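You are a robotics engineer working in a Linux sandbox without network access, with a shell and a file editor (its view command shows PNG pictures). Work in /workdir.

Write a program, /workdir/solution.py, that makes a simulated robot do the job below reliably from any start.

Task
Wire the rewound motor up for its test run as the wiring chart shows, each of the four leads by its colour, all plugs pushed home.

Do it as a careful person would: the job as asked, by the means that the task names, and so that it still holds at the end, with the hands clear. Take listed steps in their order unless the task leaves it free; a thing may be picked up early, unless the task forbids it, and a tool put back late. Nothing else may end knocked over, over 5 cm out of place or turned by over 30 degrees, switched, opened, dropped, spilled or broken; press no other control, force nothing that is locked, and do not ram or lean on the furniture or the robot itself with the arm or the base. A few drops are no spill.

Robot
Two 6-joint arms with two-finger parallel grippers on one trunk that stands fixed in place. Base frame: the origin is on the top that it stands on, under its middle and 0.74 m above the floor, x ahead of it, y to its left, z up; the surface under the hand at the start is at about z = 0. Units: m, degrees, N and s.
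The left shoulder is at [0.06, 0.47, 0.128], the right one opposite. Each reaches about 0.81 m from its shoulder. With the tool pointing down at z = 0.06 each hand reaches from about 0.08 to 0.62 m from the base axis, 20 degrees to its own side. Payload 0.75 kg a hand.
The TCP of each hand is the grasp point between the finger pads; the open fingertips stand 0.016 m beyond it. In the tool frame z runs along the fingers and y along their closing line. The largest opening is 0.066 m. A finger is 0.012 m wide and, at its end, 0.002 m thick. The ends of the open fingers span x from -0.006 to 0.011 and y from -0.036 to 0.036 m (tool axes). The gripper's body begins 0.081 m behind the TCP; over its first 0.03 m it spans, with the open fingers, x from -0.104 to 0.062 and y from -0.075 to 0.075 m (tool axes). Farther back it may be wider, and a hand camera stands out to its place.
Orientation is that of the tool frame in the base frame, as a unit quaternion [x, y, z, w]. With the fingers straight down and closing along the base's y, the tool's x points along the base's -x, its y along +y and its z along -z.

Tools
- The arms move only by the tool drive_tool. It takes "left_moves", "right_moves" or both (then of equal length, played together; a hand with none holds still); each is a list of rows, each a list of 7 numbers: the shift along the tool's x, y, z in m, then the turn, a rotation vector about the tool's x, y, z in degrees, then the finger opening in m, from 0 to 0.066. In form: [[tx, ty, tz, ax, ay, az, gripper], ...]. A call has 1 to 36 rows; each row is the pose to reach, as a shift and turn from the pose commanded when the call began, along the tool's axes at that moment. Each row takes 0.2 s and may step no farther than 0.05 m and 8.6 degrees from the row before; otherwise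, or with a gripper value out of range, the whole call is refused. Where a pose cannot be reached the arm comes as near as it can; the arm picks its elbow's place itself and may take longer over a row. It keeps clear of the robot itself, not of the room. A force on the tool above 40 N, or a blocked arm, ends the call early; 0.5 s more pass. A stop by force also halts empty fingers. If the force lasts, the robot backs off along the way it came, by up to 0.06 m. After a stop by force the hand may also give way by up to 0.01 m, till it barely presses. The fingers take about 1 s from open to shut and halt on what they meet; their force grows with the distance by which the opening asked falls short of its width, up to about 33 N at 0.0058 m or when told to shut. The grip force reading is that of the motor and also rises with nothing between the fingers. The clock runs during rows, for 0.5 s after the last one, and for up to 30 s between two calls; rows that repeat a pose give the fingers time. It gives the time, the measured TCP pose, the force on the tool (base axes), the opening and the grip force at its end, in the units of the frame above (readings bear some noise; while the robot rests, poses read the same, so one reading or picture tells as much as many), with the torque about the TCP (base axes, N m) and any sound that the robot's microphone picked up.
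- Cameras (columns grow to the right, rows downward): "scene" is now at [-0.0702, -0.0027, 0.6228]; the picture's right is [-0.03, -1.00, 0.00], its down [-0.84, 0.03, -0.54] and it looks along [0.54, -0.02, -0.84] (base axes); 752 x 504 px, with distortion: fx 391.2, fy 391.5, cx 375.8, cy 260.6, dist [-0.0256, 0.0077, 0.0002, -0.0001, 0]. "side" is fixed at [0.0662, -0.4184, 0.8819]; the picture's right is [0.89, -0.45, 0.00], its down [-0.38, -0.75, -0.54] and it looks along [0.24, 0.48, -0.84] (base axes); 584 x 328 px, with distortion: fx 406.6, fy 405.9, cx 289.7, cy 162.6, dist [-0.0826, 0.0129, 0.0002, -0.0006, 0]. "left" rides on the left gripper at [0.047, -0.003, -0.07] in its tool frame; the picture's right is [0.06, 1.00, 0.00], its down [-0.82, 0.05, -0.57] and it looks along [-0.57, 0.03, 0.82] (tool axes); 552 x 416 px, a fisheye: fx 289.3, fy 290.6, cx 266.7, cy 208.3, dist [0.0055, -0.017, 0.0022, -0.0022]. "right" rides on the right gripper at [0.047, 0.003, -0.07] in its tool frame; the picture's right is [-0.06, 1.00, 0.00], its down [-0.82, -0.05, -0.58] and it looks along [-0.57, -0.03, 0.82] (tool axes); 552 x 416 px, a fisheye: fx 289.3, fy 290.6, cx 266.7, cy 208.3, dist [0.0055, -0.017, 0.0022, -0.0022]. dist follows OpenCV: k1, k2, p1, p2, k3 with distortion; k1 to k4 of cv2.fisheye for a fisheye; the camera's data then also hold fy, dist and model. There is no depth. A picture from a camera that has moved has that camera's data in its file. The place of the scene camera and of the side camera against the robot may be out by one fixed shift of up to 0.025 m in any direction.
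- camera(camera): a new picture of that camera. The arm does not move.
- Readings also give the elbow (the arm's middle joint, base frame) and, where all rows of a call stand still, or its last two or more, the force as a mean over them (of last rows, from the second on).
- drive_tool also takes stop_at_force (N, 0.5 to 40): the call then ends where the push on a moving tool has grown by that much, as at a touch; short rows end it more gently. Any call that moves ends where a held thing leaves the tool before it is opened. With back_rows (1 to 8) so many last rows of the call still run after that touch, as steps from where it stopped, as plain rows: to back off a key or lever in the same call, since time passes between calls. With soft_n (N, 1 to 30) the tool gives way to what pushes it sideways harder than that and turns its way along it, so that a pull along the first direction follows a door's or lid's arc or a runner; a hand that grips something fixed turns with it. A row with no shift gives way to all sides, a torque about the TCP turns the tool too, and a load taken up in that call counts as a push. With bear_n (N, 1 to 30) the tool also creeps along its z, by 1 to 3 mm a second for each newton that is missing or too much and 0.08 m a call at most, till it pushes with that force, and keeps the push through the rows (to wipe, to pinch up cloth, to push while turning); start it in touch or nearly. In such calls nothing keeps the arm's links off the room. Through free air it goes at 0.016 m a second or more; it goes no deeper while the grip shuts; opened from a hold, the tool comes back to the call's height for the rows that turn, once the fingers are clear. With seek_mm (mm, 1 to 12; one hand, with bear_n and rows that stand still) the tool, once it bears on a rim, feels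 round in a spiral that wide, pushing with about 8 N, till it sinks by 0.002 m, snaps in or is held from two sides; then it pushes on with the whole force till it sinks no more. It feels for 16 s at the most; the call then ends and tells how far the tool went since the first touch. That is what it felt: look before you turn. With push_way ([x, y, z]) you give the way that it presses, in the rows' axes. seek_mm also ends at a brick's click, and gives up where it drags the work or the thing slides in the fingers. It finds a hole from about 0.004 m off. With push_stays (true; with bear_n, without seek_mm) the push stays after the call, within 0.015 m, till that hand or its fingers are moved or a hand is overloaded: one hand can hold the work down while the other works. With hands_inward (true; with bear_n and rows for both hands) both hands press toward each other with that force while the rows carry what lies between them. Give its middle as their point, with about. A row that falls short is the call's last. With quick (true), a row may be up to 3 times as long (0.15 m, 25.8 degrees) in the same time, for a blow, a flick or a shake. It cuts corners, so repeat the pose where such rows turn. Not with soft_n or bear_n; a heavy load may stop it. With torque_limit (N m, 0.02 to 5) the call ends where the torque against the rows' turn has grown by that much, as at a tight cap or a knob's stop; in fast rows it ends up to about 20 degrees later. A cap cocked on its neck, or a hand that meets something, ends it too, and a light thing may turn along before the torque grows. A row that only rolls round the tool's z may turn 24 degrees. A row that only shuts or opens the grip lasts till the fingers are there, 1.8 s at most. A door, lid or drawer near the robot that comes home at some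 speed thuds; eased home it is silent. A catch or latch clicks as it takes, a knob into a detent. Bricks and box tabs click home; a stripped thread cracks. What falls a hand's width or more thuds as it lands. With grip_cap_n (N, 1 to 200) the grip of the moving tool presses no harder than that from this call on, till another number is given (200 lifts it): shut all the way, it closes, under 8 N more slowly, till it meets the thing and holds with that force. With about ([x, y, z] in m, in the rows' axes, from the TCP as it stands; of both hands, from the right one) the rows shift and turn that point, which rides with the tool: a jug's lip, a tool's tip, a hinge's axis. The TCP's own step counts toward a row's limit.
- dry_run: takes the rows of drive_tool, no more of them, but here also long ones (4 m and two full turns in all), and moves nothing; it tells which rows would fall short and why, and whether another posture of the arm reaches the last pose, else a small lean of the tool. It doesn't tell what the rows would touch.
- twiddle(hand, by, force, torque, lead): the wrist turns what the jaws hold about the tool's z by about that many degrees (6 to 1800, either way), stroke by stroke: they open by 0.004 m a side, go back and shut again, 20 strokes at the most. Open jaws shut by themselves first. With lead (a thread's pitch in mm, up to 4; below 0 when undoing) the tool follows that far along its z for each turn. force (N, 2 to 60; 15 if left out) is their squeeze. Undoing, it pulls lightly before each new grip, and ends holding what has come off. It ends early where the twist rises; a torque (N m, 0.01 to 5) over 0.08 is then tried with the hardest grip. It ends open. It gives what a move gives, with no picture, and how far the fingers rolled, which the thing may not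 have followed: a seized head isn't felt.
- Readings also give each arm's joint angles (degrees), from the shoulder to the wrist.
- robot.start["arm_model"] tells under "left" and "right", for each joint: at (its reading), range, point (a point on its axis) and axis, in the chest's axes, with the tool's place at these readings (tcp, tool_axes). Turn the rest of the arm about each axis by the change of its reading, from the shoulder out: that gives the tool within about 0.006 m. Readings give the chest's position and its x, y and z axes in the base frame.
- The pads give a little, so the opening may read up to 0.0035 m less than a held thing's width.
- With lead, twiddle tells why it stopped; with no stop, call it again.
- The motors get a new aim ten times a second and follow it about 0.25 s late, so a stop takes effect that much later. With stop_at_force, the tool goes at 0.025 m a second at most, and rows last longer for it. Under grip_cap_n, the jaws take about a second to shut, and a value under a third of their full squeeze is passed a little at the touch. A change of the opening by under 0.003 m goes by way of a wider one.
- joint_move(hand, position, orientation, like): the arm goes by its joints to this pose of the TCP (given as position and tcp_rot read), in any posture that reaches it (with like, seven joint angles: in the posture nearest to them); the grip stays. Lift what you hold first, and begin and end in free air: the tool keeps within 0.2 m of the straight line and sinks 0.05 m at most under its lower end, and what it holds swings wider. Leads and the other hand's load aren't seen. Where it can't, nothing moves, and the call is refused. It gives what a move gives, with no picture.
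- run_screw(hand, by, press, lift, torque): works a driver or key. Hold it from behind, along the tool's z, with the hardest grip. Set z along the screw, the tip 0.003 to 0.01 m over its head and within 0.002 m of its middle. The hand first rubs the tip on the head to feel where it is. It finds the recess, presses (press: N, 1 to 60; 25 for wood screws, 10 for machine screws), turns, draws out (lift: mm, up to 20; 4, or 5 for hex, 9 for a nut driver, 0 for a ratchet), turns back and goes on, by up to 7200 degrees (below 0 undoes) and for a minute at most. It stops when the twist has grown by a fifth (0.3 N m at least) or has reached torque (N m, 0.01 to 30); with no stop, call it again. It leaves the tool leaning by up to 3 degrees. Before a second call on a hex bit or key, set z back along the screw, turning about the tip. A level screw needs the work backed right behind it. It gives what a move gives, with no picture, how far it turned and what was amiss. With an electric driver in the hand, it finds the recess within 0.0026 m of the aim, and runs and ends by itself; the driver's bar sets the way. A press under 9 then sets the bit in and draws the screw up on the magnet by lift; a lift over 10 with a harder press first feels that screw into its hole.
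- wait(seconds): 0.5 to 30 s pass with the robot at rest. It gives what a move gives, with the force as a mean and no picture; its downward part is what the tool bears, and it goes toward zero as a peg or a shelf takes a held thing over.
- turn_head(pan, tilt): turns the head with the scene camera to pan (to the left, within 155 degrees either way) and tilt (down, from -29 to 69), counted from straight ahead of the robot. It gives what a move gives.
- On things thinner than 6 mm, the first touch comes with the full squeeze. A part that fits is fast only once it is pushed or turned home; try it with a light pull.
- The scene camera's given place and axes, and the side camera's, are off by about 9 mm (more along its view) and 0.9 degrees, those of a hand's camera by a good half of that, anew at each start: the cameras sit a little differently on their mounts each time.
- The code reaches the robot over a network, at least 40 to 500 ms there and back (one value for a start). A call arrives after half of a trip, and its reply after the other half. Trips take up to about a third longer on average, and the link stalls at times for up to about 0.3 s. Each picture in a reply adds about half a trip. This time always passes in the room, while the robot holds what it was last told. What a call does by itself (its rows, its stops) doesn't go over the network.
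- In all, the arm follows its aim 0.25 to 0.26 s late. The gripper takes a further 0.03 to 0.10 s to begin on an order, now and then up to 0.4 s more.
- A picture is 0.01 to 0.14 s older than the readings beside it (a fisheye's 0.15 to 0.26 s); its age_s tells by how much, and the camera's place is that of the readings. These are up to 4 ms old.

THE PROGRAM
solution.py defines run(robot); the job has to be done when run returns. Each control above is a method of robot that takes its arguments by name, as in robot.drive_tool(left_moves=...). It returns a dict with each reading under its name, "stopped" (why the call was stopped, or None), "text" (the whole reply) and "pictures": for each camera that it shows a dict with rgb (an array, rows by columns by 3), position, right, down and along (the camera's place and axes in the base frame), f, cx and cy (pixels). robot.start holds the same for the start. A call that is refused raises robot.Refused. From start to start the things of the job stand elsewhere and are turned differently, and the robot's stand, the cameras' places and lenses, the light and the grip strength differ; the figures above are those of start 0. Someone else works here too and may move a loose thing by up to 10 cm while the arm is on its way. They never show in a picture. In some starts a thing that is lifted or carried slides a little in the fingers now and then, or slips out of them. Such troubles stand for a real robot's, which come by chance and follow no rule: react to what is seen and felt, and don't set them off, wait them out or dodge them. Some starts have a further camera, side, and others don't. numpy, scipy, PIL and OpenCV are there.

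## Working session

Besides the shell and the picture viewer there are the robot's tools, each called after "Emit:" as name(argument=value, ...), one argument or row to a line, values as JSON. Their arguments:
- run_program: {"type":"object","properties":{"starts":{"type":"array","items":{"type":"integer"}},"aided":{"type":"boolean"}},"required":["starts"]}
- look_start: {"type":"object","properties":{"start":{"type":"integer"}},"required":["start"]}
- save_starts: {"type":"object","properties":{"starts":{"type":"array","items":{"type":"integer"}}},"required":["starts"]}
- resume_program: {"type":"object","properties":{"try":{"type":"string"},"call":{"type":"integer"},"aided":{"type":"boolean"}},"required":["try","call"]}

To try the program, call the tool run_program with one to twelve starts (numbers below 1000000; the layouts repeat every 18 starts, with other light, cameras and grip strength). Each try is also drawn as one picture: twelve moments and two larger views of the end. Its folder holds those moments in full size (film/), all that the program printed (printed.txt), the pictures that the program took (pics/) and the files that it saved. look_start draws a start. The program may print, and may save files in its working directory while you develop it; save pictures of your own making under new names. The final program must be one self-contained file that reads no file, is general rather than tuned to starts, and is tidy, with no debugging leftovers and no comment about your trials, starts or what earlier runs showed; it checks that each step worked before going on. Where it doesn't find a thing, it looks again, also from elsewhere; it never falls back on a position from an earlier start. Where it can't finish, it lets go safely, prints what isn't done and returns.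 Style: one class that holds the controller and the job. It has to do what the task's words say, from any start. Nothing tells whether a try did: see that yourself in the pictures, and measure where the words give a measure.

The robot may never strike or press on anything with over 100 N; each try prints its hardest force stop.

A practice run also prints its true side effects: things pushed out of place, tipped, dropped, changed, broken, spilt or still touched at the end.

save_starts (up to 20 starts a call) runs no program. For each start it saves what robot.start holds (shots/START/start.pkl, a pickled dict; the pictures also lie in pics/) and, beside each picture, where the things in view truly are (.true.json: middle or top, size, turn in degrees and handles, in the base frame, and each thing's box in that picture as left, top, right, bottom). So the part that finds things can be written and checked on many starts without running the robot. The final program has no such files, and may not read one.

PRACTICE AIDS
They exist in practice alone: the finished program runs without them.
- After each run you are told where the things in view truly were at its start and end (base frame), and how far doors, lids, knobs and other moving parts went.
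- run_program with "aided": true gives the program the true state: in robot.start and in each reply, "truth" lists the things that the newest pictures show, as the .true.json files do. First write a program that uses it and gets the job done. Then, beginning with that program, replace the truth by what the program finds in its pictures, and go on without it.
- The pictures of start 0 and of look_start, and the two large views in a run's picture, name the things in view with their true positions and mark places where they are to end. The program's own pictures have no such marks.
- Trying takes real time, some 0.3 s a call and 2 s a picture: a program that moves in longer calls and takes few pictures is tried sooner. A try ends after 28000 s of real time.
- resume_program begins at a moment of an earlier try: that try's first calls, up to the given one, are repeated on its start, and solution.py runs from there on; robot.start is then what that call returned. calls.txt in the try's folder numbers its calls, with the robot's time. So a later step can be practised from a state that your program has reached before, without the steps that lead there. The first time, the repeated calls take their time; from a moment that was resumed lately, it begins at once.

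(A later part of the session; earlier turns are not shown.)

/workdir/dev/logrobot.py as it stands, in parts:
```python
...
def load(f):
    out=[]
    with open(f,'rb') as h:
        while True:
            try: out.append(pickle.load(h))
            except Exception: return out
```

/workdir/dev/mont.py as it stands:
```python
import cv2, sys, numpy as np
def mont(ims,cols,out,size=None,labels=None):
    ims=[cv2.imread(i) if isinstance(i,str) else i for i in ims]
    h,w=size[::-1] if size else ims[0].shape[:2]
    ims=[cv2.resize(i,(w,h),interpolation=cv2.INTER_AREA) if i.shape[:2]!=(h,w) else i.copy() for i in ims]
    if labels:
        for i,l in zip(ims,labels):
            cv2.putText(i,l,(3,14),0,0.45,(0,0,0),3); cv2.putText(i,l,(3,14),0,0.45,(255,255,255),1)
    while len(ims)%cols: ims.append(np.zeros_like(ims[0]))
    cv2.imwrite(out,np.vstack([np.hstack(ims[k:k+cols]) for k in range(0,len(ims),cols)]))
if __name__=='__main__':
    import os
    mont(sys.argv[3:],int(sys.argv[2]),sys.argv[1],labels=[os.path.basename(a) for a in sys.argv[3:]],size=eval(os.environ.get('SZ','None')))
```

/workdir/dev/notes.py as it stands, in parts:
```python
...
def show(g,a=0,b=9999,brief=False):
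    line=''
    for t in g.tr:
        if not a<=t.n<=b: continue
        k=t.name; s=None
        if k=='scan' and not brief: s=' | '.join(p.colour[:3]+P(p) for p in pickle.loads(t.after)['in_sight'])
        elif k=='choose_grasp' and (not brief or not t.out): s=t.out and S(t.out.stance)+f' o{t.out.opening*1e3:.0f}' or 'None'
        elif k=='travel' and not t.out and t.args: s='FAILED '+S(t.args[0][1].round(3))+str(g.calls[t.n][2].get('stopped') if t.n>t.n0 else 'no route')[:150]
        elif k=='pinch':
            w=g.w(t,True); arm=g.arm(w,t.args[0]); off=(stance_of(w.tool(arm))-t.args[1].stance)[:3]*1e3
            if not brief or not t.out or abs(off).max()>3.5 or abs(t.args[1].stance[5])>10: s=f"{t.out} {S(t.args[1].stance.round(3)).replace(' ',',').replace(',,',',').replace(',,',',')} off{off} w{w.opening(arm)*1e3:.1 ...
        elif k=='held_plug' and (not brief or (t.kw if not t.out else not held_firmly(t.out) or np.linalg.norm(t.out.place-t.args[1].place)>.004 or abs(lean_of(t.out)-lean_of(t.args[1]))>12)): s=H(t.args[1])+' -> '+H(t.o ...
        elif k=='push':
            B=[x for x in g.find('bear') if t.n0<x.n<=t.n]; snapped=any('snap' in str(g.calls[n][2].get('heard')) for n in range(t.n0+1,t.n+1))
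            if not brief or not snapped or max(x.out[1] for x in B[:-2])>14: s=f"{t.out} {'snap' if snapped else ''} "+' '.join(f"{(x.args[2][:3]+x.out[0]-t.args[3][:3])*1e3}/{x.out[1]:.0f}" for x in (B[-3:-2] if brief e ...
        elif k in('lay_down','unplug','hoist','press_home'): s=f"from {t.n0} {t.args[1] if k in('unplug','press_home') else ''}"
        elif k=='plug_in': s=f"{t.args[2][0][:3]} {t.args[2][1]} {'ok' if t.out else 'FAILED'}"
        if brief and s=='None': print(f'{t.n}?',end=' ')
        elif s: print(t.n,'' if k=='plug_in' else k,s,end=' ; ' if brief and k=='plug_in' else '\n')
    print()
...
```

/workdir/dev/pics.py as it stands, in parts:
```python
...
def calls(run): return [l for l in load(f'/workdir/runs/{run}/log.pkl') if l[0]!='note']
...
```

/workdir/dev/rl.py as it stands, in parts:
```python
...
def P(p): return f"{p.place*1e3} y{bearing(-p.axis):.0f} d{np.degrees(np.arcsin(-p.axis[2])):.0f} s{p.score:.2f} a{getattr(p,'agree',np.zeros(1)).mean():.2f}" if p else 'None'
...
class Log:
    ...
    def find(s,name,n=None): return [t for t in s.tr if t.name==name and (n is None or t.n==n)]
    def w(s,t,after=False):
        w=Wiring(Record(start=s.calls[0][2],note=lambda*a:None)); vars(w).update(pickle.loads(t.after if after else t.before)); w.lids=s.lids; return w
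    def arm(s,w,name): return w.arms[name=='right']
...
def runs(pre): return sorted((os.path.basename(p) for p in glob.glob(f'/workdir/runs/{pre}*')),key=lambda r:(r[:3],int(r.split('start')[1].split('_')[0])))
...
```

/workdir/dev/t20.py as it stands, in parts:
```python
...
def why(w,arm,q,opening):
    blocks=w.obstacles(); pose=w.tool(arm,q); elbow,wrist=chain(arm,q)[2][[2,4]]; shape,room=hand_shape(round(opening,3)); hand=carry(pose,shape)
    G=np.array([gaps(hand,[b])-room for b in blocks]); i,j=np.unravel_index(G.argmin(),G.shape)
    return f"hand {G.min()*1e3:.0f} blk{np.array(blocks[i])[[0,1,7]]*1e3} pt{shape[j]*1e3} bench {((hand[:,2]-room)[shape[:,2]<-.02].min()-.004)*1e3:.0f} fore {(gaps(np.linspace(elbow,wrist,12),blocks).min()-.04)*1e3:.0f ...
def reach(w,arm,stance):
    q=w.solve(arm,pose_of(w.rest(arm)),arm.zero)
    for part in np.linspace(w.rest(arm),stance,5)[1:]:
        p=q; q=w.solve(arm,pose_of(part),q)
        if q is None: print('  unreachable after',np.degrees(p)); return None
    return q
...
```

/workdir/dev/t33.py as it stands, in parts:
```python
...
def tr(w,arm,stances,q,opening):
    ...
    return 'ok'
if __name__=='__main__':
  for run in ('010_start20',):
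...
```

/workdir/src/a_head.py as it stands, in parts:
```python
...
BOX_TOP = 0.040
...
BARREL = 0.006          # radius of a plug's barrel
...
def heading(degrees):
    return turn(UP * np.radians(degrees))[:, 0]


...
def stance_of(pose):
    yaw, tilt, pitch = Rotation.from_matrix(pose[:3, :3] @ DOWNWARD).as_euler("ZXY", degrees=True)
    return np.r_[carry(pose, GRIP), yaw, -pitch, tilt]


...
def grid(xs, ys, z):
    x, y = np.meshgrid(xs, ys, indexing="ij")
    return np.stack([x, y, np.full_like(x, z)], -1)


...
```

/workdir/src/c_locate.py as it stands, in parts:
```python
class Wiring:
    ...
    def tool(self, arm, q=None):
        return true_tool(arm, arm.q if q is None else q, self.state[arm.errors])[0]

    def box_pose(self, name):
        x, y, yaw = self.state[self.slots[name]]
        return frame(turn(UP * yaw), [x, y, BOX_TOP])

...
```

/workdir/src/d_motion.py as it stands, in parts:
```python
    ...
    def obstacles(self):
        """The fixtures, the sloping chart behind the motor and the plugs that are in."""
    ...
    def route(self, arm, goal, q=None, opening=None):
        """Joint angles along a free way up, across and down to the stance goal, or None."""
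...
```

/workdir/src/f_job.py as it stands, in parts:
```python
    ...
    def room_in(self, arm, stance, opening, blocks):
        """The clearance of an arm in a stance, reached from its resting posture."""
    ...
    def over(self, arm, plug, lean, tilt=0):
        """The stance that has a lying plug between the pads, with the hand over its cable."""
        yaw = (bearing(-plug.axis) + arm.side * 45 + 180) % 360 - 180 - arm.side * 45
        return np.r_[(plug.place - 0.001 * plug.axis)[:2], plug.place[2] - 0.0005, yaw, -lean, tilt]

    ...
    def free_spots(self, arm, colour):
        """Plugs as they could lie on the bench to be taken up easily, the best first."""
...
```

View /workdir/runs/016_start900004/film.png

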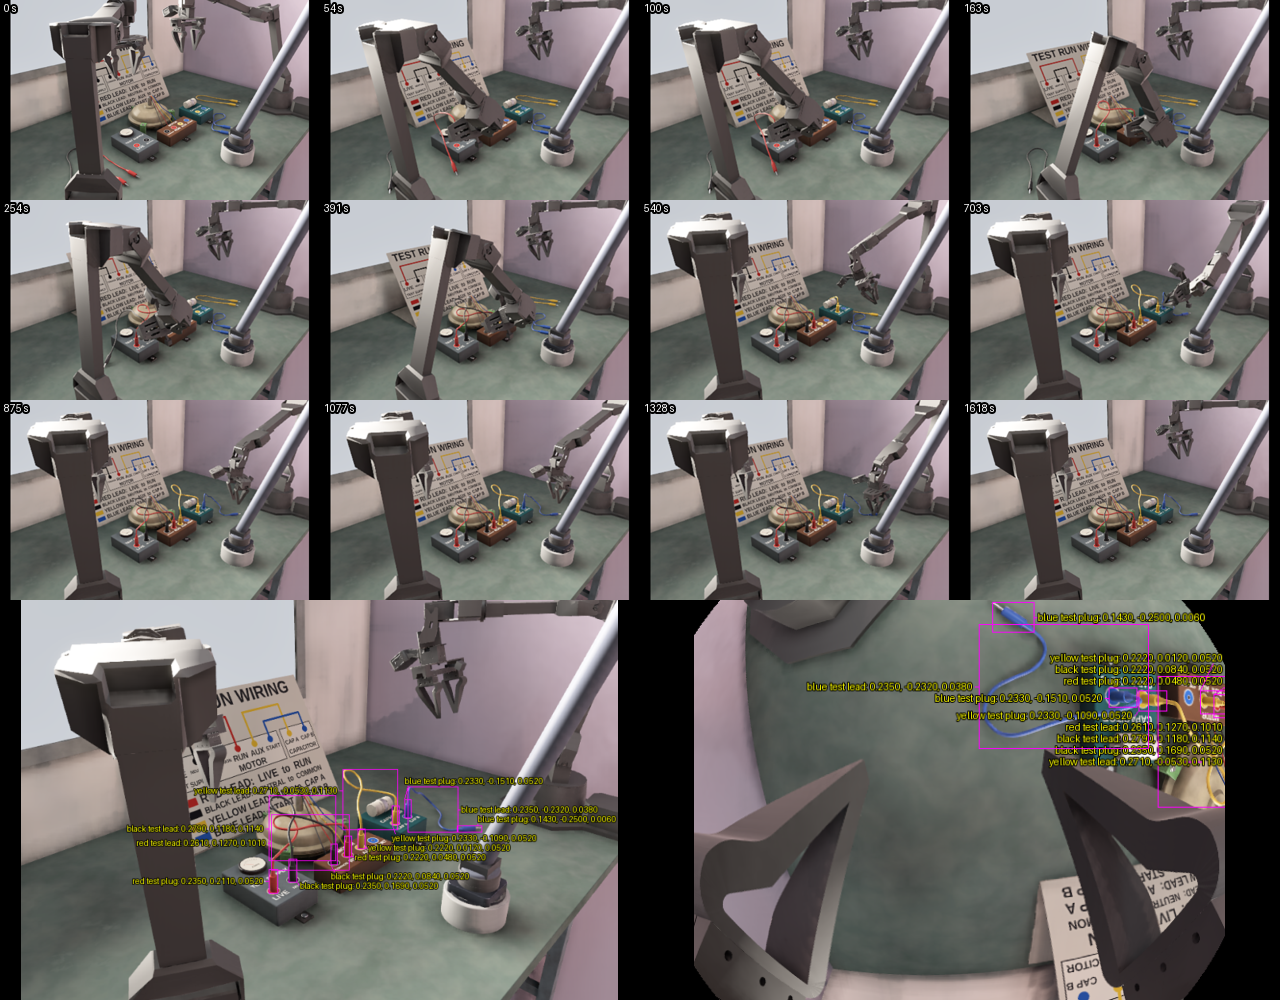

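```bash
cd /workdir/dev && cat > t40.py <<'E'
from t33 import *
g=Log('016_start900004')
t=g.find('lay_down',611)[0]; w=g.w(t); arm=g.arm(w,t.args[0])
print(np.degrees(arm.limits).T, arm.points)
for s in w.free_spots(arm,'blue'): print(P(s))
t=[t for t in g.find('choose_grasp') if 611<t.n<624][-1]; w=g.w(t); arm=g.arm(w,t.args[0]); p=t.out.plug; print(P(p))
for lean in (35,25,15,0):
    q=reach(w,arm,w.over(arm,p,lean))
    if q is not None: print(lean,why(w,arm,q,.026))
for s in w.free_spots(arm,'blue')[:3]:
  for yaw in (0,-30,30,-70):
    s.axis=-heading(arm.side*yaw)
    q=reach(w,arm,w.over(arm,s,25))
    if q is not None: print(P(s),why(w,arm,q,.04))
E
python3 t40.py; python3 notes.py 016_start900004 480 560 | cut -c1-200
```

```text
[[-175. -104.    2. -175. -105. -175.]
 [ 175.   70.  178.  175.  126.  175.]] [[ 0.1 -0.5  0.1]
 [ 0.1 -0.5  0.1]
 [ 0.1 -0.3  0.4]
 [ 0.2 -0.2  0.5]
 [ 0.3 -0.1  0.5]
 [ 0.3 -0.1  0.4]]
[ 146.9 -246.9    6. ] y0 d0 s-0.20 a0.00
[ 116.9 -206.9    6. ] y0 d0 s-0.20 a0.00
[ 216.9 -276.9    6. ] y0 d0 s-0.20 a0.00
[ 296.9 -276.9    6. ] y0 d0 s-0.20 a0.00
[ 106.9 -126.9    6. ] y-30 d0 s-0.20 a0.00
[ 136.9 -306.9    6. ] y0 d0 s-0.20 a0.00
[ 236.9 -346.9    6. ] y0 d0 s-0.20 a0.00
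[116.9 -66.9   6. ] y0 d0 s-0.21 a0.00
[ 153.3 -244.8    5.4] y53 d-3 s0.79 a0.80
35 hand -12 blk[ 257.5 -126.7   40. ] pt[-104.   24.  -96.] bench 20 fore 51 elb 174 q[ 63.  20. 116.   3.  82.   5.]
25 hand -7 blk[ 236.8 -105.9   85. ] pt[-112.   16. -120.] bench 25 fore 75 elb 146 q[ 64.  13. 122.   2.  73.   6.]
15 hand -4 blk[ 237.1 -147.9   85. ] pt[-104.   -8.  -96.] bench 29 fore 100 elb 116 q[ 65.   6. 129.   1.  63.   7.]
0 hand 28 blk[ 237.1 -147.9   85. ] pt[-104.   -8.  -96.] bench 34 fore 105 elb 70 q[ 67.  -4. 140.  -2.  47.  12.]
[ 117.  -206.9    6. ] y0 d0 s-0.20 a0.00 hand 18 blk[ 289.  -126.4   73. ] pt[-112.   24. -120.] bench 25 fore 87 elb 122 q[ 60.   8. 129.  23.  61.  42.]
[ 117.  -206.9    6. ] y30 d0 s-0.20 a0.00 hand -5 blk[ 236.8 -105.9   68. ] pt[-108.   24. -108.] bench 25 fore 77 elb 150 q[ 66.  13. 122.  13.  70.  25.]
[ 117.  -206.9    6. ] y-30 d0 s-0.20 a0.00 hand 13 blk[ 257.5 -126.7   40. ] pt[-12.8  76.  -38.2] bench 25 fore 116 elb 90 q[ 58.   1. 139.  33.  49.  60.]
[ 117.  -206.9    6. ] y70 d0 s-0.20 a0.00 hand 19 blk[ 257.5 -126.7   40. ] pt[-104.  -24.  -96.] bench 25 fore 100 elb 173 q[ 76.  16. 116.   0.  75.   2.]
[ 217.  -276.9    6. ] y0 d0 s-0.20 a0.00 hand 26 blk[ 257.5 -126.7   40. ] pt[ -1.3  76.  -26. ] bench 25 fore 130 elb 102 q[ 38.  10. 127.  14.  68.  26.]
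[ 217.  -276.9    6. ] y30 d0 s-0.20 a0.00 hand 19 blk[ 257.5 -126.7   40. ] pt[-12.8  76.  -38.2] bench 25 fore 102 elb 123 q[ 45.  13. 122.   5.  73.   9.]
[ 217.  -276.9    6. ] y-30 d0 s-0.20 a0.00 hand 38 blk[ 257.5 -126.7   40. ] pt[ 18.  76. -26.] bench 25 fore 113 elb 78 q[ 32.   4. 134.  24.  59.  42.]
[ 217.  -276.9    6. ] y70 d0 s-0.20 a0.00 hand -14 blk[ 289.  -126.4   73. ] pt[-104.  -24.  -96.] bench 25 fore 78 elb 139 q[ 56.  13. 122.  -8.  73. -13.]
[ 297.  -276.9    6. ] y0 d0 s-0.20 a0.00 hand 15 blk[564.4  36.   50. ] pt[-104.   24.  -96.] bench 25 fore 81 elb 113 q[ 30.  19. 111.  11.  75.  22.]
[ 297.  -276.9    6. ] y30 d0 s-0.20 a0.00 hand 19 blk[ 289.  -126.4   73. ] pt[-18.  76. -75.] bench 25 fore 92 elb 135 q[ 37.  22. 107.   1.  79.   3.]
[ 297.  -276.9    6. ] y-30 d0 s-0.20 a0.00 hand 37 blk[564.4  36.   50. ] pt[-104.   24.  -96.] bench 25 fore 96 elb 91 q[ 25.  14. 119.  21.  66.  39.]
[ 297.  -276.9    6. ] y70 d0 s-0.20 a0.00 hand 7 blk[ 289.  -126.4   73. ] pt[-67.  24. -96.] bench 25 fore 90 elb 150 q[ 46.  20. 110. -13.  76. -21.]
# 016_start900004
481 push False  [-0.   0.4 18.1]/-0 [ 0.3  0.1 17.3]/0 [ 0.3 -0.5 16.6]/1 [ 0.2 -0.7 14.9]/0 [-0.6 -0.6 12.9]/-1 [-0.4 -0.6 12.7]/2 [ 0.2 -0.4 11.9]/3 [ 0.3 -0.2 11.9]/5 [ 0.5 -0.2 11.7]/7 [ 0.8 -0.3 
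503 push True snap [-0.8  0.3 20. ]/2 [-0.7 -0.6 17.6]/0 [-0.  -1.5 15.1]/-1 [ 0.3 -1.6 12.8]/-2 [ 1.2 -0.5 12.4]/-0 [ 1.7 -0.  12.1]/2 [ 2.   0.2 11.4]/3 [2.7 0.1 9.2]/3 [2.8 0.1 7.4]/3 [2.7 0.3 5.7]
505  cap blue ok
508 scan blu[ 178.5 -220.2    6.2] y64 d0 s0.83 a0.94
508 choose_grasp [ 179.  -219.3    5.7   63.7    0.     0. ] o26
510 scan blu[ 179.4 -218.9    6.3] y64 d-1 s0.86 a0.69
510 choose_grasp [ 179.8 -218.     5.8   63.8    0.     0. ] o26
512 scan blu[ 178.9 -220.5    5.6] y64 d-2 s0.81 a0.89
512 choose_grasp [ 179.3 -219.6    5.1   64.2    0.     0. ] o26
517 pinch True [,179.,-220.,,5.,64.2,0.,,0.,] off[-0.4  0.  -0.9] w10.6
519 held_plug [ 2.8 -0.  10.6] l92.5 a0 -> [ 3.9 -0.1 10.3] l93.9 a7
524 lay_down from 519 
526 scan blu[ 150.9 -247.8    6.1] y54 d0 s0.92 a0.91
526 choose_grasp [ 151.5 -247.     5.6   54.1    0.     0. ] o26
528 scan blu[ 151.2 -247.3    5.4] y54 d-2 s0.89 a0.77
528 choose_grasp [ 151.8 -246.5    4.9   54.1    0.     0. ] o26
530 scan blu[ 151.4 -247.4    5.3] y55 d-2 s0.89 a0.77
530 choose_grasp [ 152.  -246.6    4.8   54.8    0.     0. ] o26
535 pinch True [,152.,-247.,,5.,54.8,0.,,0.,] off[ 0.8 -0.5 -0.6] w10.7
537 held_plug [ 3.1  0.  10.9] l92.0 a0 -> [ 3.4 -0.2 10.7] l92.1 a8
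541 lay_down from 537 
543 scan blu[ 150.1 -247.1    6.2] y53 d-1 s0.91 a0.97
543 choose_grasp [ 150.7 -246.3    5.7   53.1    0.     0. ] o26
545 scan blu[ 150.8 -246.4    5.5] y54 d-2 s0.79 a0.86
545 choose_grasp [ 151.4 -245.6    5.    54.2    0.     0. ] o26
547 scan blu[ 150.9 -246.2    5.4] y54 d-2 s0.80 a0.83
547 choose_grasp [ 151.5 -245.4    4.9   54.1    0.     0. ] o26
553 pinch True [,151.,-245.,,5.,54.1,0.,,0.,] off[-0.1  0.1 -0.1] w10.7
555 held_plug [ 3.  -0.  11.4] l91.6 a0 -> [ 3.8 -0.2 11.5] l90.5 a7
559 lay_down from 555 
```

```bash
cd /workdir/dev && cat > t41.py <<'E'
from t33 import *
for run in ('016_start900004','016_start39','016_start47'):
  g=Log(run); w=g.w(g.tr[-1],True)
  for arm,name in zip(w.arms,('supply','capacitor')):
    box=w.box_pose(name)[:3,3]; blocks=w.obstacles(); print(run,arm.name,box*1e3)
    for ahead in (0.1,0.05,0,-0.05,-0.1,-0.15):
        row=''
        for aside in (0.1,0.14,0.18,0.22):
            place=box+[ahead,arm.side*aside,BARREL-BOX_TOP]
            s=''
            for yaw in range(90,-181,-30):
                p=Record(place=place,axis=-heading(arm.side*yaw))
                s+='#' if w.room_in(arm,w.over(arm,p,20),0.026,blocks)>0 else '.'
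            row+=s+'  '
        print(f'{ahead:5.2f}',row)
E
time python3 t41.py
```

```text
016_start900004 left [235.4 192.   40. ]
 0.10 ##....##..  ###..#####  ###..#####  ####.#####  
 0.05 ##....#...  #######.##  ##########  ##########  
 0.00 ##...#....  ######.###  ##########  #########.  
-0.05 ##..#.#..#  #####.####  .#######..  ..#####...  
-0.10 .###.#####  ..#######.  ....###...  ..........  
-0.15 .#########  ....#####.  ..........  ..........  
016_start900004 right [ 236.8 -127.1   40. ]
 0.10 ##....#...  ###..##.##  ###..#####  ####.#####  
 0.05 ###.......  ######..##  ##########  ##########  
 0.00 ##........  #####..###  ##########  ##########  
-0.05 ##....#..#  #####.####  ##########  .########.  
-0.10 ####.#####  .#########  .#########  ...#####..  
-0.15 ##########  ..########  ..########  ....####..  
016_start39 left [288.8 192.   40. ]
 0.10 ##....##..  ###..#####  ###..#####  ####.#####  
 0.05 ##....#...  #######.##  ##########  ##########  
 0.00 ##...#....  ######.###  ##########  ##########  
-0.05 ##..#.#..#  #####.####  ##########  #########.  
-0.10 ####.#####  ##########  .#######..  ..#####...  
-0.15 .#########  ..#######.  ...####...  ..........  
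016_start39 right [ 287.2 -128.2   40. ]
 0.10 ##....#...  ###..##.##  ###..#####  ####.#####  
 0.05 ###.......  ######..##  ##########  ##########  
 0.00 ##........  #####..###  ##########  ##########  
-0.05 ##....#..#  #####.####  ##########  ##########  
-0.10 ####.#####  ##########  ##########  .########.  
-0.15 ##########  .#########  .########.  ...#####..  
016_start47 left [280.   89.3  40. ]
 0.10 ##....##..  ###..#####  ###..#####  ####.#####  
 0.05 ##....#...  #######.##  ##########  ##########  
 0.00 ##...#....  ######.###  ##########  ##########  
-0.05 ##..#.#..#  #####.####  ##########  ##########  
-0.10 ####.#####  ##########  ##########  ##########  
-0.15 ##########  ##########  .#########  ..########  
016_start47 right [ 278.7 -230.3   40. ]
 0.10 ##....#...  ###..##.##  ###..#####  ..##.#####  
 0.05 ###.......  ######..##  ##########  ..########  
 0.00 ##........  #####..###  #########.  ..#######.  
-0.05 ##....#..#  #####.###.  ########..  ..######..  
-0.10 ####.####.  .#######..  ..#####...  ...##.....  
-0.15 ..#######.  ....###...  ..........  ..........  
real	0m11.089s
user	0m10.748s
sys	0m0.232s
```

```bash
cd /workdir/dev && cat > t42.py <<'E'
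from t33 import *
def explain(w,arm,goal):
    out=[]; old=w.trace
    def f(arm,stances,q,opening,blocks):
        r=tr(w,arm,stances,q,opening); out.append(r); return None
    w.trace=f; w.route(arm,goal); w.trace=old
    for r in list(dict.fromkeys(out))[:int(os.environ.get('K',3))]: print('     ',r[:230])
if __name__=='__main__':
  for run in (runs(sys.argv[1]) if '_' not in sys.argv[1] else sys.argv[1:]):
    g=Log(run); seen=[]
    for t in g.find('travel'):
        if not t.out and t.args:
            w=g.w(t); arm=g.arm(w,t.args[0][0]); goal=t.args[0][1]
            if any(np.linalg.norm(goal[:3]-s[:3])<.01 and np.linalg.norm(goal-s)<5 for s in seen): continue
            seen.append(goal)
            ok=w.route(arm,goal) is not None
            print(run,t.n,arm.name,S(stance_of(w.tool(arm))),'->',S(goal),arm.grip,'NOW OK' if ok else '')
            if not ok: explain(w,arm,goal)
E
python3 t42.py 016 | sed 's/  */ /g'
```

```text
016_start47 15 left [226.1 -69.3 128.6 0.2 28. 0.2] -> [284.7 -70.5 127.6 -0. -6. 0. ] 0.066 
 unreach [259.6 -70. 128.1 0.1 8.6 0.1] [ 75. 49. 30.2 -13.2 95.3 75.1]
 unreach [259.6 -70.5 128.1 0.1 8.3 0.1] [ 74.9 49.6 28.8 -12.8 96. 74.9]
 unreach [284.7 -70.5 127.6 0.1 13.4 0.1] [ 73.5 51.6 26.1 -17.7 94.7 72.7]
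016_start47 261 right [226.1 -92.2 73.5 8.2 68.3 -0.7] -> [ 154.9 -296.8 203.7 -0. -20. 0. ] 0.066 
 room [ 175.8 -236.6 170.3 2.4 6. -0.2] hand 110 blk[ 59.9 -470.1 160. ] pt[ 18. -89. -26.] bench 197 fore 31 elb -4 q[ 68. -19. 119. -9. 77. 65.]
 room [ 154.9 -245.6 182.6 1.5 -3.6 -0.1] hand 103 blk[ 59.9 -470.1 160. ] pt[ 18. -89. -26.] bench 211 fore 29 elb -6 q[ 65. -20. 117. 0. 84. 61.]
 room [ 162.8 -274.1 191.1 8.2 68.3 -0.7] hand 50 blk[ 59.9 -470.1 160. ] pt[ 22. -89. -75.] bench 158 fore 15 elb -20 q[119. -23. 144. -64. 93. 124.]
016_start47 261 right [226.1 -92.2 73.5 8.2 68.3 -0.7] -> [ 112.8 -296.6 208.1 -0. -8. 0. ] 0.066 
 room [ 153.3 -223.6 165.9 2.9 19.3 -0.3] hand 103 blk[ 59.9 -470.1 160. ] pt[ 18. -89. -26.] bench 187 fore 24 elb -11 q[ 85. -20. 122. -23. 74. 84.]
 room [112.8 -92.2 132.1 5.3 41.1 -0.5] hand -2 blk[ 10. 0. 700.] pt[ 22. 89. -75.] bench 141 fore 48 elb 136 q[104. 9. 106. -45. 75. 110.]
 room [ 124.1 -276.2 196.3 8.2 68.3 -0.7] hand 46 blk[ 59.9 -470.1 160. ] pt[ 19. -89. -38.2] bench 163 fore 35 elb -0 q[129. -20. 140. -59. 101. 128.]
016_start47 276 right [ 145.5 -273.5 41.5 -21.4 -34.8 0.6] -> [ 239.3 -255.5 105.4 8.1 54.8 0. ] 0 
 room [ 192.4 -264.5 97.7 -6.7 10. 0.3] hand 71 blk[ 298.9 -228.4 40. ] pt[-2. 8. 16.] bench 123 fore 32 elb -3 q[ 65. -19. 134. -14. 61. 75.]
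 room [ 189.3 -255.5 98.5 -5.1 14.7 0.3] hand 74 blk[ 298.9 -228.4 40. ] pt[-2. 8. 16.] bench 122 fore 33 elb -2 q[ 71. -19. 134. -19. 60. 81.]
 room [ 239.3 -255.5 105.4 1.5 34.9 0.1] hand 52 blk[ 278.4 -207.5 85. ] pt[-2. 8. 16.] bench 118 fore 32 elb -3 q[ 75. -19. 139. -44. 54. 94.]
016_start47 446 right [ 211.2 -119.6 90.3 15.3 38.4 0.4] -> [ 220.6 -244.9 90. 15. 38. 0. ] 0.066 
 room [ 220.6 -244.9 90. 15. 38. 0. ] hand 46 blk[ 299.1 -229.3 40. ] pt[ 8.4 -33. 16. ] bench 101 fore 21 elb -14 q[ 80. -21. 145. -51. 47. 94.]
 room [ 211.2 -244.9 90. 15. 38. 0. ] hand 50 blk[ 299.1 -229.3 40. ] pt[ 8.4 -35. 16. ] bench 101 fore 19 elb -16 q[ 83. -21. 145. -51. 49. 96.]
 room [ 220.6 -244.9 90. 15.3 38.4 0.4] hand 46 blk[ 299.1 -229.3 40. ] pt[ 8.4 -33. 16. ] bench 100 fore 19 elb -16 q[ 80. -21. 146. -52. 47. 95.]
016_start47 446 right [ 211.2 -119.6 90.3 15.3 38.4 0.4] -> [ 229.4 -263.8 110. 35. 28. 0. ] 0.066 
 room [ 223.3 -215.7 103.4 28.4 31.5 0.1] hand 35 blk[ 278.6 -250.4 85. ] pt[ -2. -35. 16.] bench 118 fore 24 elb -11 q[ 72. -20. 139. -35. 41. 62.]
 room [ 211.2 -215.7 102. 26.9 32.3 0.1] hand 46 blk[ 278.6 -250.4 85. ] pt[ -2. -35. 16.] bench 116 fore 22 elb -13 q[ 77. -21. 140. -38. 43. 69.]
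 room [ 226.4 -239.8 106.7 15.3 38.4 0.4] hand 44 blk[ 278.6 -250.4 85. ] pt[ -2. -33. 16.] bench 117 fore 15 elb -20 q[ 79. -22. 143. -49. 49. 90.]
016_start900002 70 left [331.9 321.3 241.9 -15.3 35.2 -0.4] -> [241.2 216.8 105. -7.5 55. 0. ] 0 
 room [319. 306.4 222.3 -14.2 38. -0.3] hand 161 blk[ 59.9 470. 160. ] pt[ 61. 16. -84.] bench 233 fore -8 elb -43 q[ 44. -33. 127. -20. 52. 36.]
 room [309.2 321.3 226. -14.4 37.5 -0.3] hand 152 blk[ 59.9 470. 160. ] pt[ 60. 16. -68.] bench 237 fore -16 elb -51 q[ 42. -36. 128. -18. 54. 33.]
 room [319. 306.4 222.3 -15.3 35.2 -0.4] hand 166 blk[ 59.9 470. 160. ] pt[ 61. 16. -84.] bench 235 fore -1 elb -36 q[ 42. -32. 125. -16. 54. 31.]
016_start900002 220 left [331.3 315.7 244. -15.4 35.6 -0.8] -> [241.5 175.5 105. -7.7 55. 0. ] 0 
 room [308.9 315.7 230.4 -14.7 37.5 -0.8] hand 156 blk[ 59.9 470. 160. ] pt[ 60. 16. -68.] bench 241 fore -16 elb -51 q[ 43. -36. 127. -18. 55. 33.]
 room [308.9 315.7 233.8 -14.7 37.5 -0.8] hand 158 blk[ 59.9 470. 160. ] pt[ 60. 16. -68.] bench 244 fore -16 elb -51 q[ 43. -36. 126. -18. 56. 33.]
 room [318.5 295.7 237.7 -14.3 38.4 -0.7] hand 165 blk[281. 212.1 85. ] pt[ 8.4 -8. 16. ] bench 248 fore -7 elb -42 q[ 46. -32. 124. -21. 55. 38.]
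016_start900002 260 left [243.1 176.4 74.7 -7.5 65.4 0.6] -> [487.5 259.8 207.2 -0. -20. 0. ] 0.066 
 unreach [487.5 259.8 207.2 -0. -20. 0. ] [ 23.7 33. 46.1 8.2 113. 23.9]
 room [243.1 259.8 157.1 -5.6 43.7 0.4] hand 76 blk[280.8 212.1 85. ] pt[ 8.4 -35. 16. ] bench 164 fore -6 elb -41 q[ 78. -26. 138. -47. 62. 92.]
 unreach [487.5 259.8 207.2 -0. -20. 0. ] [ 24. 35.9 39.7 8.4 116.4 24.6]
016_start900004 645 right [ 147.3 -245.6 59.1 0.2 0. -0.1] -> [166.7 -1.1 90. 15. 38. 0. ] 0.066 
 room [166.7 -1.1 90. 15. 38. 0. ] hand -11 blk[ 10. 0. 700.] pt[ 30. 30. -180.] bench 101 fore -18 elb 202 q[ 93. 22. 94. -45. 66. 95.]
 room [147.3 -28.3 90. 12.4 31.3 -0. ] hand 0 blk[ 10. 0. 700.] pt[ 30. 30. -180.] bench 105 fore -4 elb 183 q[ 93. 18. 97. -37. 67. 93.]
 room [166.7 -1.1 90. 11.3 28.5 -0. ] hand 10 blk[ 10. 0. 700.] pt[ 30. 30. -180.] bench 107 fore -2 elb 206 q[ 89. 23. 88. -33. 69. 87.]
```

```bash
cd /workdir/dev && cat > t43.py <<'E'
from rl import *
for run in runs('0'):
    try: g=Log(run)
    except Exception as e: continue
    E=np.array([[c[2]['left_elbow'][1],c[2]['right_elbow'][1]] for c in g.calls if 'left_elbow' in c[2]])
    st=[(n,str(c[2]['stopped'])[:60],c[2]['right_elbow'],c[2]['right_joint angles']) for n,c in enumerate(g.calls) if c[2].get('stopped')]
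    print(run,int(run.split('start')[1].split('_')[0])%18,f'{E[:,0].max():.3f} {E[:,1].min():.3f}',st[:2])
E
python3 t43.py
```

```text
Traceback (most recent call last):
  File "/workdir/dev/t43.py", line 6, in <module>
    st=[(n,str(c[2]['stopped'])[:60],c[2]['right_elbow'],c[2]['right_joint angles']) for n,c in enumerate(g.calls) if c[2].get('stopped')]
                                                                                                                      ^^^^^^^^
AttributeError: 'tuple' object has no attribute 'get'
```

View /workdir/runs/016_start47/film.png

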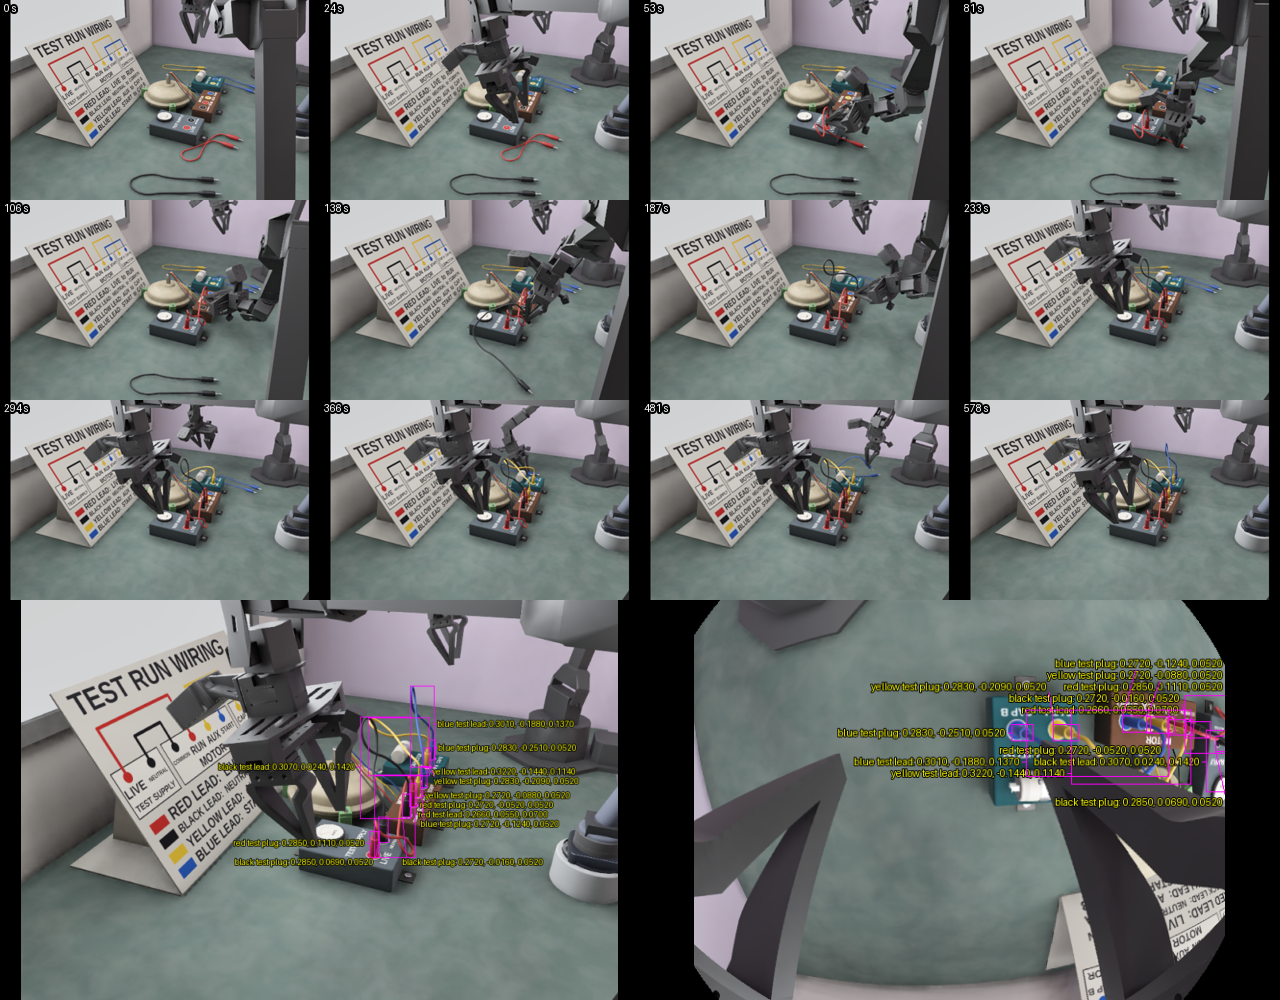

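```bash
cd /workdir/dev && sed -i "s/for run in runs('0'):/for run in runs('0'):\n    if run<'008': continue/" t43.py && python3 t43.py | cut -c1-330; ls /workdir/shots | head -30; python3 - <<'E'
import json
for s in (0,1,11):
    try:
        import glob
        f=glob.glob(f'/workdir/shots/{s}/pics/*scene*.true.json')[0]
        d=json.load(open(f)); print(s,[ (t.get('name') if isinstance(t,dict) else t) for t in (d if isinstance(d,list) else d.get('things',d))][:30])
    except Exception as e: print(e)
E
```

```text
008_start19 1 0.464 -0.468 []
008_start20 2 0.463 -0.467 []
008_start21 3 0.464 -0.466 []
008_start22 4 0.462 -0.468 []
008_start25 7 0.465 -0.467 []
008_start26 8 0.461 -0.469 []
008_start29 11 0.464 -0.467 []
008_start32 14 0.463 -0.468 []
009_start5 5 0.475 -0.475 [(70, 'stopped in row 6 (left hand): it sank and bears again, or is', [0.07, -0.464, 0.4341], [31.3, -9.0, 0.0, 102.5, 5.0, 97.5, 31.5]), (115, 'stopped in row 6 (left hand): it sank and bears again, or is', [0.0641, -0.4671, 0.4337], [31.2, -10.3, 0.0, 103.5, 5.1, 98.0, 31.5])]
009_start19 1 0.479 -0.507 [(38, 'stopped in row 6 (left hand): it sank and bears again, or is', [0.0669, -0.466, 0.434], [29.5, -9.7, 0.0, 103.4, 5.8, 99.1, 36.7]), (64, 'stopped in row 6 (left hand): it sank and bears again, or is', [0.0669, -0.466, 0.434], [29.5, -9.6, 0.0, 103.2, 5.8, 99.3, 36.7])]
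010_start0 0 0.524 -0.480 [(41, 'stopped in row 2 (left hand): the force on the tool changed ', [0.069, -0.4651, 0.434], [29.3, -9.4, 0.0, 103.6, 7.3, 98.7, 27.9]), (70, 'stopped in row 6 (left hand): it sank and bears again, or is', [0.069, -0.4651, 0.434], [29.3, -9.3, 0.0, 103.5, 7.3, 98.8, 27.9])]
010_start5 5 0.524 -0.481 [(42, 'stopped in row 6 (left hand): it sank and bears again, or is', [0.0682, -0.465, 0.4339], [31.2, -9.4, 0.0, 102.7, 5.1, 97.2, 31.7]), (71, 'stopped in row 6 (left hand): it sank and bears again, or is', [0.069, -0.4648, 0.4339], [31.2, -9.4, 0.0, 102.6, 5.1, 97.4, 31.7])]
010_start16 16 0.517 -0.501 [(44, 'stopped in row 6 (left hand): it sank and bears again, or is', [0.068, -0.466, 0.4339], [29.8, -9.6, 0.0, 102.9, 6.8, 99.2, 28.1]), (74, 'stopped in row 6 (left hand): it sank and bears again, or is', [0.0681, -0.465, 0.4339], [29.8, -9.5, 0.0, 102.8, 6.8, 99.4, 28.1])]
010_start19 1 0.479 -0.491 [(45, 'stopped in row 2 (left hand): the force on the tool changed ', [0.0659, -0.4661, 0.434], [29.3, -9.9, 0.0, 103.9, 6.3, 99.4, 36.4]), (72, 'stopped in row 6 (left hand): it sank and bears again, or is', [0.067, -0.4661, 0.4339], [29.2, -9.8, 0.0, 103.8, 6.3, 99.5, 36.4])]
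010_start20 2 0.516 -0.486 [(38, 'stopped in row 6 (left hand): it sank and bears again, or is', [0.068, -0.4649, 0.4341], [28.9, -9.5, 0.0, 103.1, 7.1, 99.3, 30.2]), (61, 'stopped in row 6 (left hand): it sank and bears again, or is', [0.068, -0.4649, 0.4341], [28.9, -9.4, 0.0, 103.0, 7.1, 99.5, 30.2])]
010_start22 4 0.525 -0.479 [(45, 'stopped in row 3 (left hand): the force on the tool changed ', [0.0671, -0.4662, 0.4339], [29.4, -9.7, 0.0, 104.6, 5.3, 101.2, 27.8]), (73, 'stopped in row 6 (left hand): it sank and bears again, or is', [0.0671, -0.4662, 0.4339], [29.4, -9.7, 0.0, 104.5, 5.2, 101.3, 27.8])]
011_start22 4 0.478 -0.467 [(8, 'stopped in row 3 (left hand): the force on the tool passed i', [0.066, -0.4673, 0.4342], [29.4, -10.0, 0.0, 104.6, 5.3, 101.2, 27.7])]
012_start22 4 0.478 -0.467 []
014_start22 4 0.430 -0.466 []
015_start0 0 0.524 -0.473 []
015_start5 5 0.521 -0.469 []
015_start16 16 0.523 -0.490 []
015_start19 1 0.485 -0.489 []
016_start39 3 0.527 -0.486 []
016_start43 7 0.532 -0.483 []
016_start45 9 0.526 -0.477 []
016_start47 11 0.486 -0.498 []
016_start900002 2 0.539 -0.502 []
016_start900004 4 0.524 -0.495 []
0
1
10
11
12
13
14
15
16
17
2
3
4
5
6
7
8
9
0 ['red test lead', 'red test plug', 'red test plug', 'black test lead', 'black test plug', 'black test plug', 'yellow test lead', 'yellow test plug', 'yellow test plug', 'blue test lead', 'blue test plug', 'blue test plug', 'wiring chart']
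1 ['red test lead', 'red test plug', 'red test plug', 'black test lead', 'black test plug', 'black test plug', 'yellow test lead', 'yellow test plug', 'yellow test plug', 'blue test lead', 'blue test plug', 'blue test plug', 'wiring chart']
11 ['red test lead', 'red test plug', 'red test plug', 'black test lead', 'black test plug', 'black test plug', 'yellow test lead', 'yellow test plug', 'yellow test plug', 'blue test lead', 'blue test plug', 'blue test plug', 'wiring chart']
```

```bash
cd /workdir/dev && cat > t44.py <<'E'
from rl import *
g=Log('009_start19')
for n in range(170,184):
    c=g.calls[n]
    if c[0]=='drive_tool': print(n,c[2]['right_elbow'],c[2]['right_joint angles'][:4],c[2]['right_force'],str(c[2]['stopped'])[:80])
ims=[]
for s in (0,1,11,10):
    d=pickle.load(open(f'/workdir/shots/{s}/start.pkl','rb')); ims.append(np.ascontiguousarray(np.asarray(d['pictures']['scene']['rgb'])[...,::-1]))
mont(ims,2,'/workdir/v/a.png',labels=['0','1','11','10'],size=(564,378))
E
python3 t44.py
```

```text
170 [0.128, -0.4211, 0.4219] [35.8, 4.7, 0.0, 139.8] [2.9, 0.3, 5.8] None
171 [0.128, -0.4211, 0.4219] [35.7, 4.8, 0.0, 139.9] [2.0, -0.6, 8.3] None
172 [0.0931, -0.4458, 0.4312] [35.8, -3.5, 0.0, 138.0] [-0.8, 0.4, -4.1] None
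174 [0.062, -0.4329, 0.432] [86.7, -4.3, 0.0, 134.2] [0.9, 0.4, 1.7] None
176 [0.0709, -0.4109, 0.4279] [79.7, 0.1, 0.0, 137.9] [-1.0, 0.9, 2.6] None
178 [0.071, -0.4012, 0.4258] [80.9, 1.9, 0.0, 139.5] [-0.5, 0.7, 2.3] None
179 [0.071, -0.4012, 0.4258] [80.6, 2.0, 0.0, 140.3] [-1.5, 1.0, 2.5] None
180 [0.071, -0.4012, 0.4258] [80.6, 2.0, 0.0, 140.8] [-0.6, 1.1, -0.1] None
181 [0.072, -0.401, 0.4261] [80.2, 1.9, 0.0, 141.2] [0.9, 3.4, -2.4] None
182 [0.072, -0.403, 0.426] [80.1, 1.6, 0.0, 139.0] [0.2, -0.1, -4.7] None
183 [0.077, -0.358, 0.4121] [81.4, 10.6, 0.0, 140.5] [-1.8, -1.0, 2.8] stopped in row 6 (right hand): it sank and bears again, or is held from two side
```

View /workdir/v/a.png

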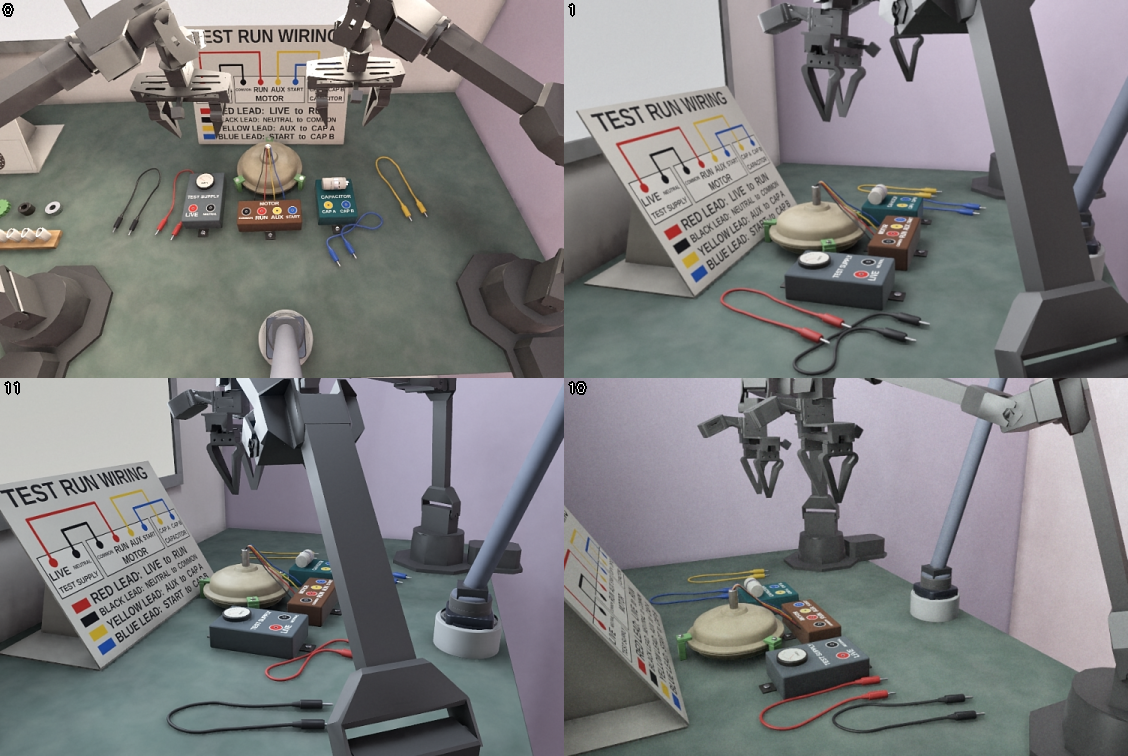

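```bash
cd /workdir/dev && cat > t44.py <<'E'
from rl import *
ims=[]
for s in range(18):
    d=pickle.load(open(f'/workdir/shots/{s}/start.pkl','rb')); p=d['pictures']['scene']
    print(s,np.round(p['position'],2).tolist(),'side' in d['pictures'] and np.round(d['pictures']['side']['position'],2).tolist(),end='; ')
    if s in (0,1,10,11,4,8):
        G=grid(np.arange(0.8,-0.1,-0.003),np.arange(0.1,-0.9,-0.003),0).reshape(-1,3)
        R=np.array([p['right'],p['down'],p['along']]); L=(G-p['position'])@R.T
        px=cv2.projectPoints(L,np.zeros(3),np.zeros(3),np.array([[p['f'],0,p['cx']],[0,p['fy'],p['cy']],[0,0,1]]),np.array(p['dist']))[0].reshape(300,-1,2).astype(np.float32)
        im=cv2.remap(np.ascontiguousarray(np.asarray(p['rgb'])[...,::-1]),px[...,0],px[...,1],1)
        for y in (-0.58,-0.63,-0.68): c=int((0.1-y)/0.003); im[::4,c]=(0,0,255)
        ims.append(im)
mont(ims,3,'/workdir/v/a.png',labels=['0','1','4','8','10','11'])
E
python3 t44.py
```

```text
0 [-0.07, -0.0, 0.62] [0.07, -0.42, 0.88]; 1 [0.14, 0.77, 0.34] [0.07, 0.06, 0.99]; 2 [0.13, 0.81, 0.34] [0.1, -0.11, 0.99]; 3 [0.14, 0.84, 0.41] [0.09, 0.3, 0.97]; 4 [0.5, 0.85, 0.42] [-0.24, 0.81, 1.01]; 5 [0.59, 1.02, 0.87] [-0.18, -0.03, 1.35]; 6 [-0.29, 0.61, 0.49] [0.29, 0.9, 0.37]; 7 [-0.24, 0.58, 0.49] [0.33, 0.83, 0.36]; 8 [0.12, 0.79, 0.52] [-0.54, 1.25, 0.82]; 9 [0.21, 0.85, 0.34] [-0.29, 0.58, 1.1]; 10 [0.56, 0.77, 0.41] [0.08, -0.27, 1.03]; 11 [0.07, 0.74, 0.35] [-0.07, -0.14, 1.35]; 12 [0.17, 0.83, 0.54] [0.06, -0.41, 0.9]; 13 [0.05, 0.78, 0.47] [0.14, -0.03, 1.04]; 14 [0.09, 0.84, 0.48] [0.25, 0.0, 1.06]; 15 [0.25, 0.79, 0.53] [0.06, -0.03, 1.01]; 16 [-0.09, 0.01, 0.61] [0.19, 0.87, 0.42]; 17 [0.05, 0.82, 0.43] [0.53, -0.06, 1.03]; 
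```

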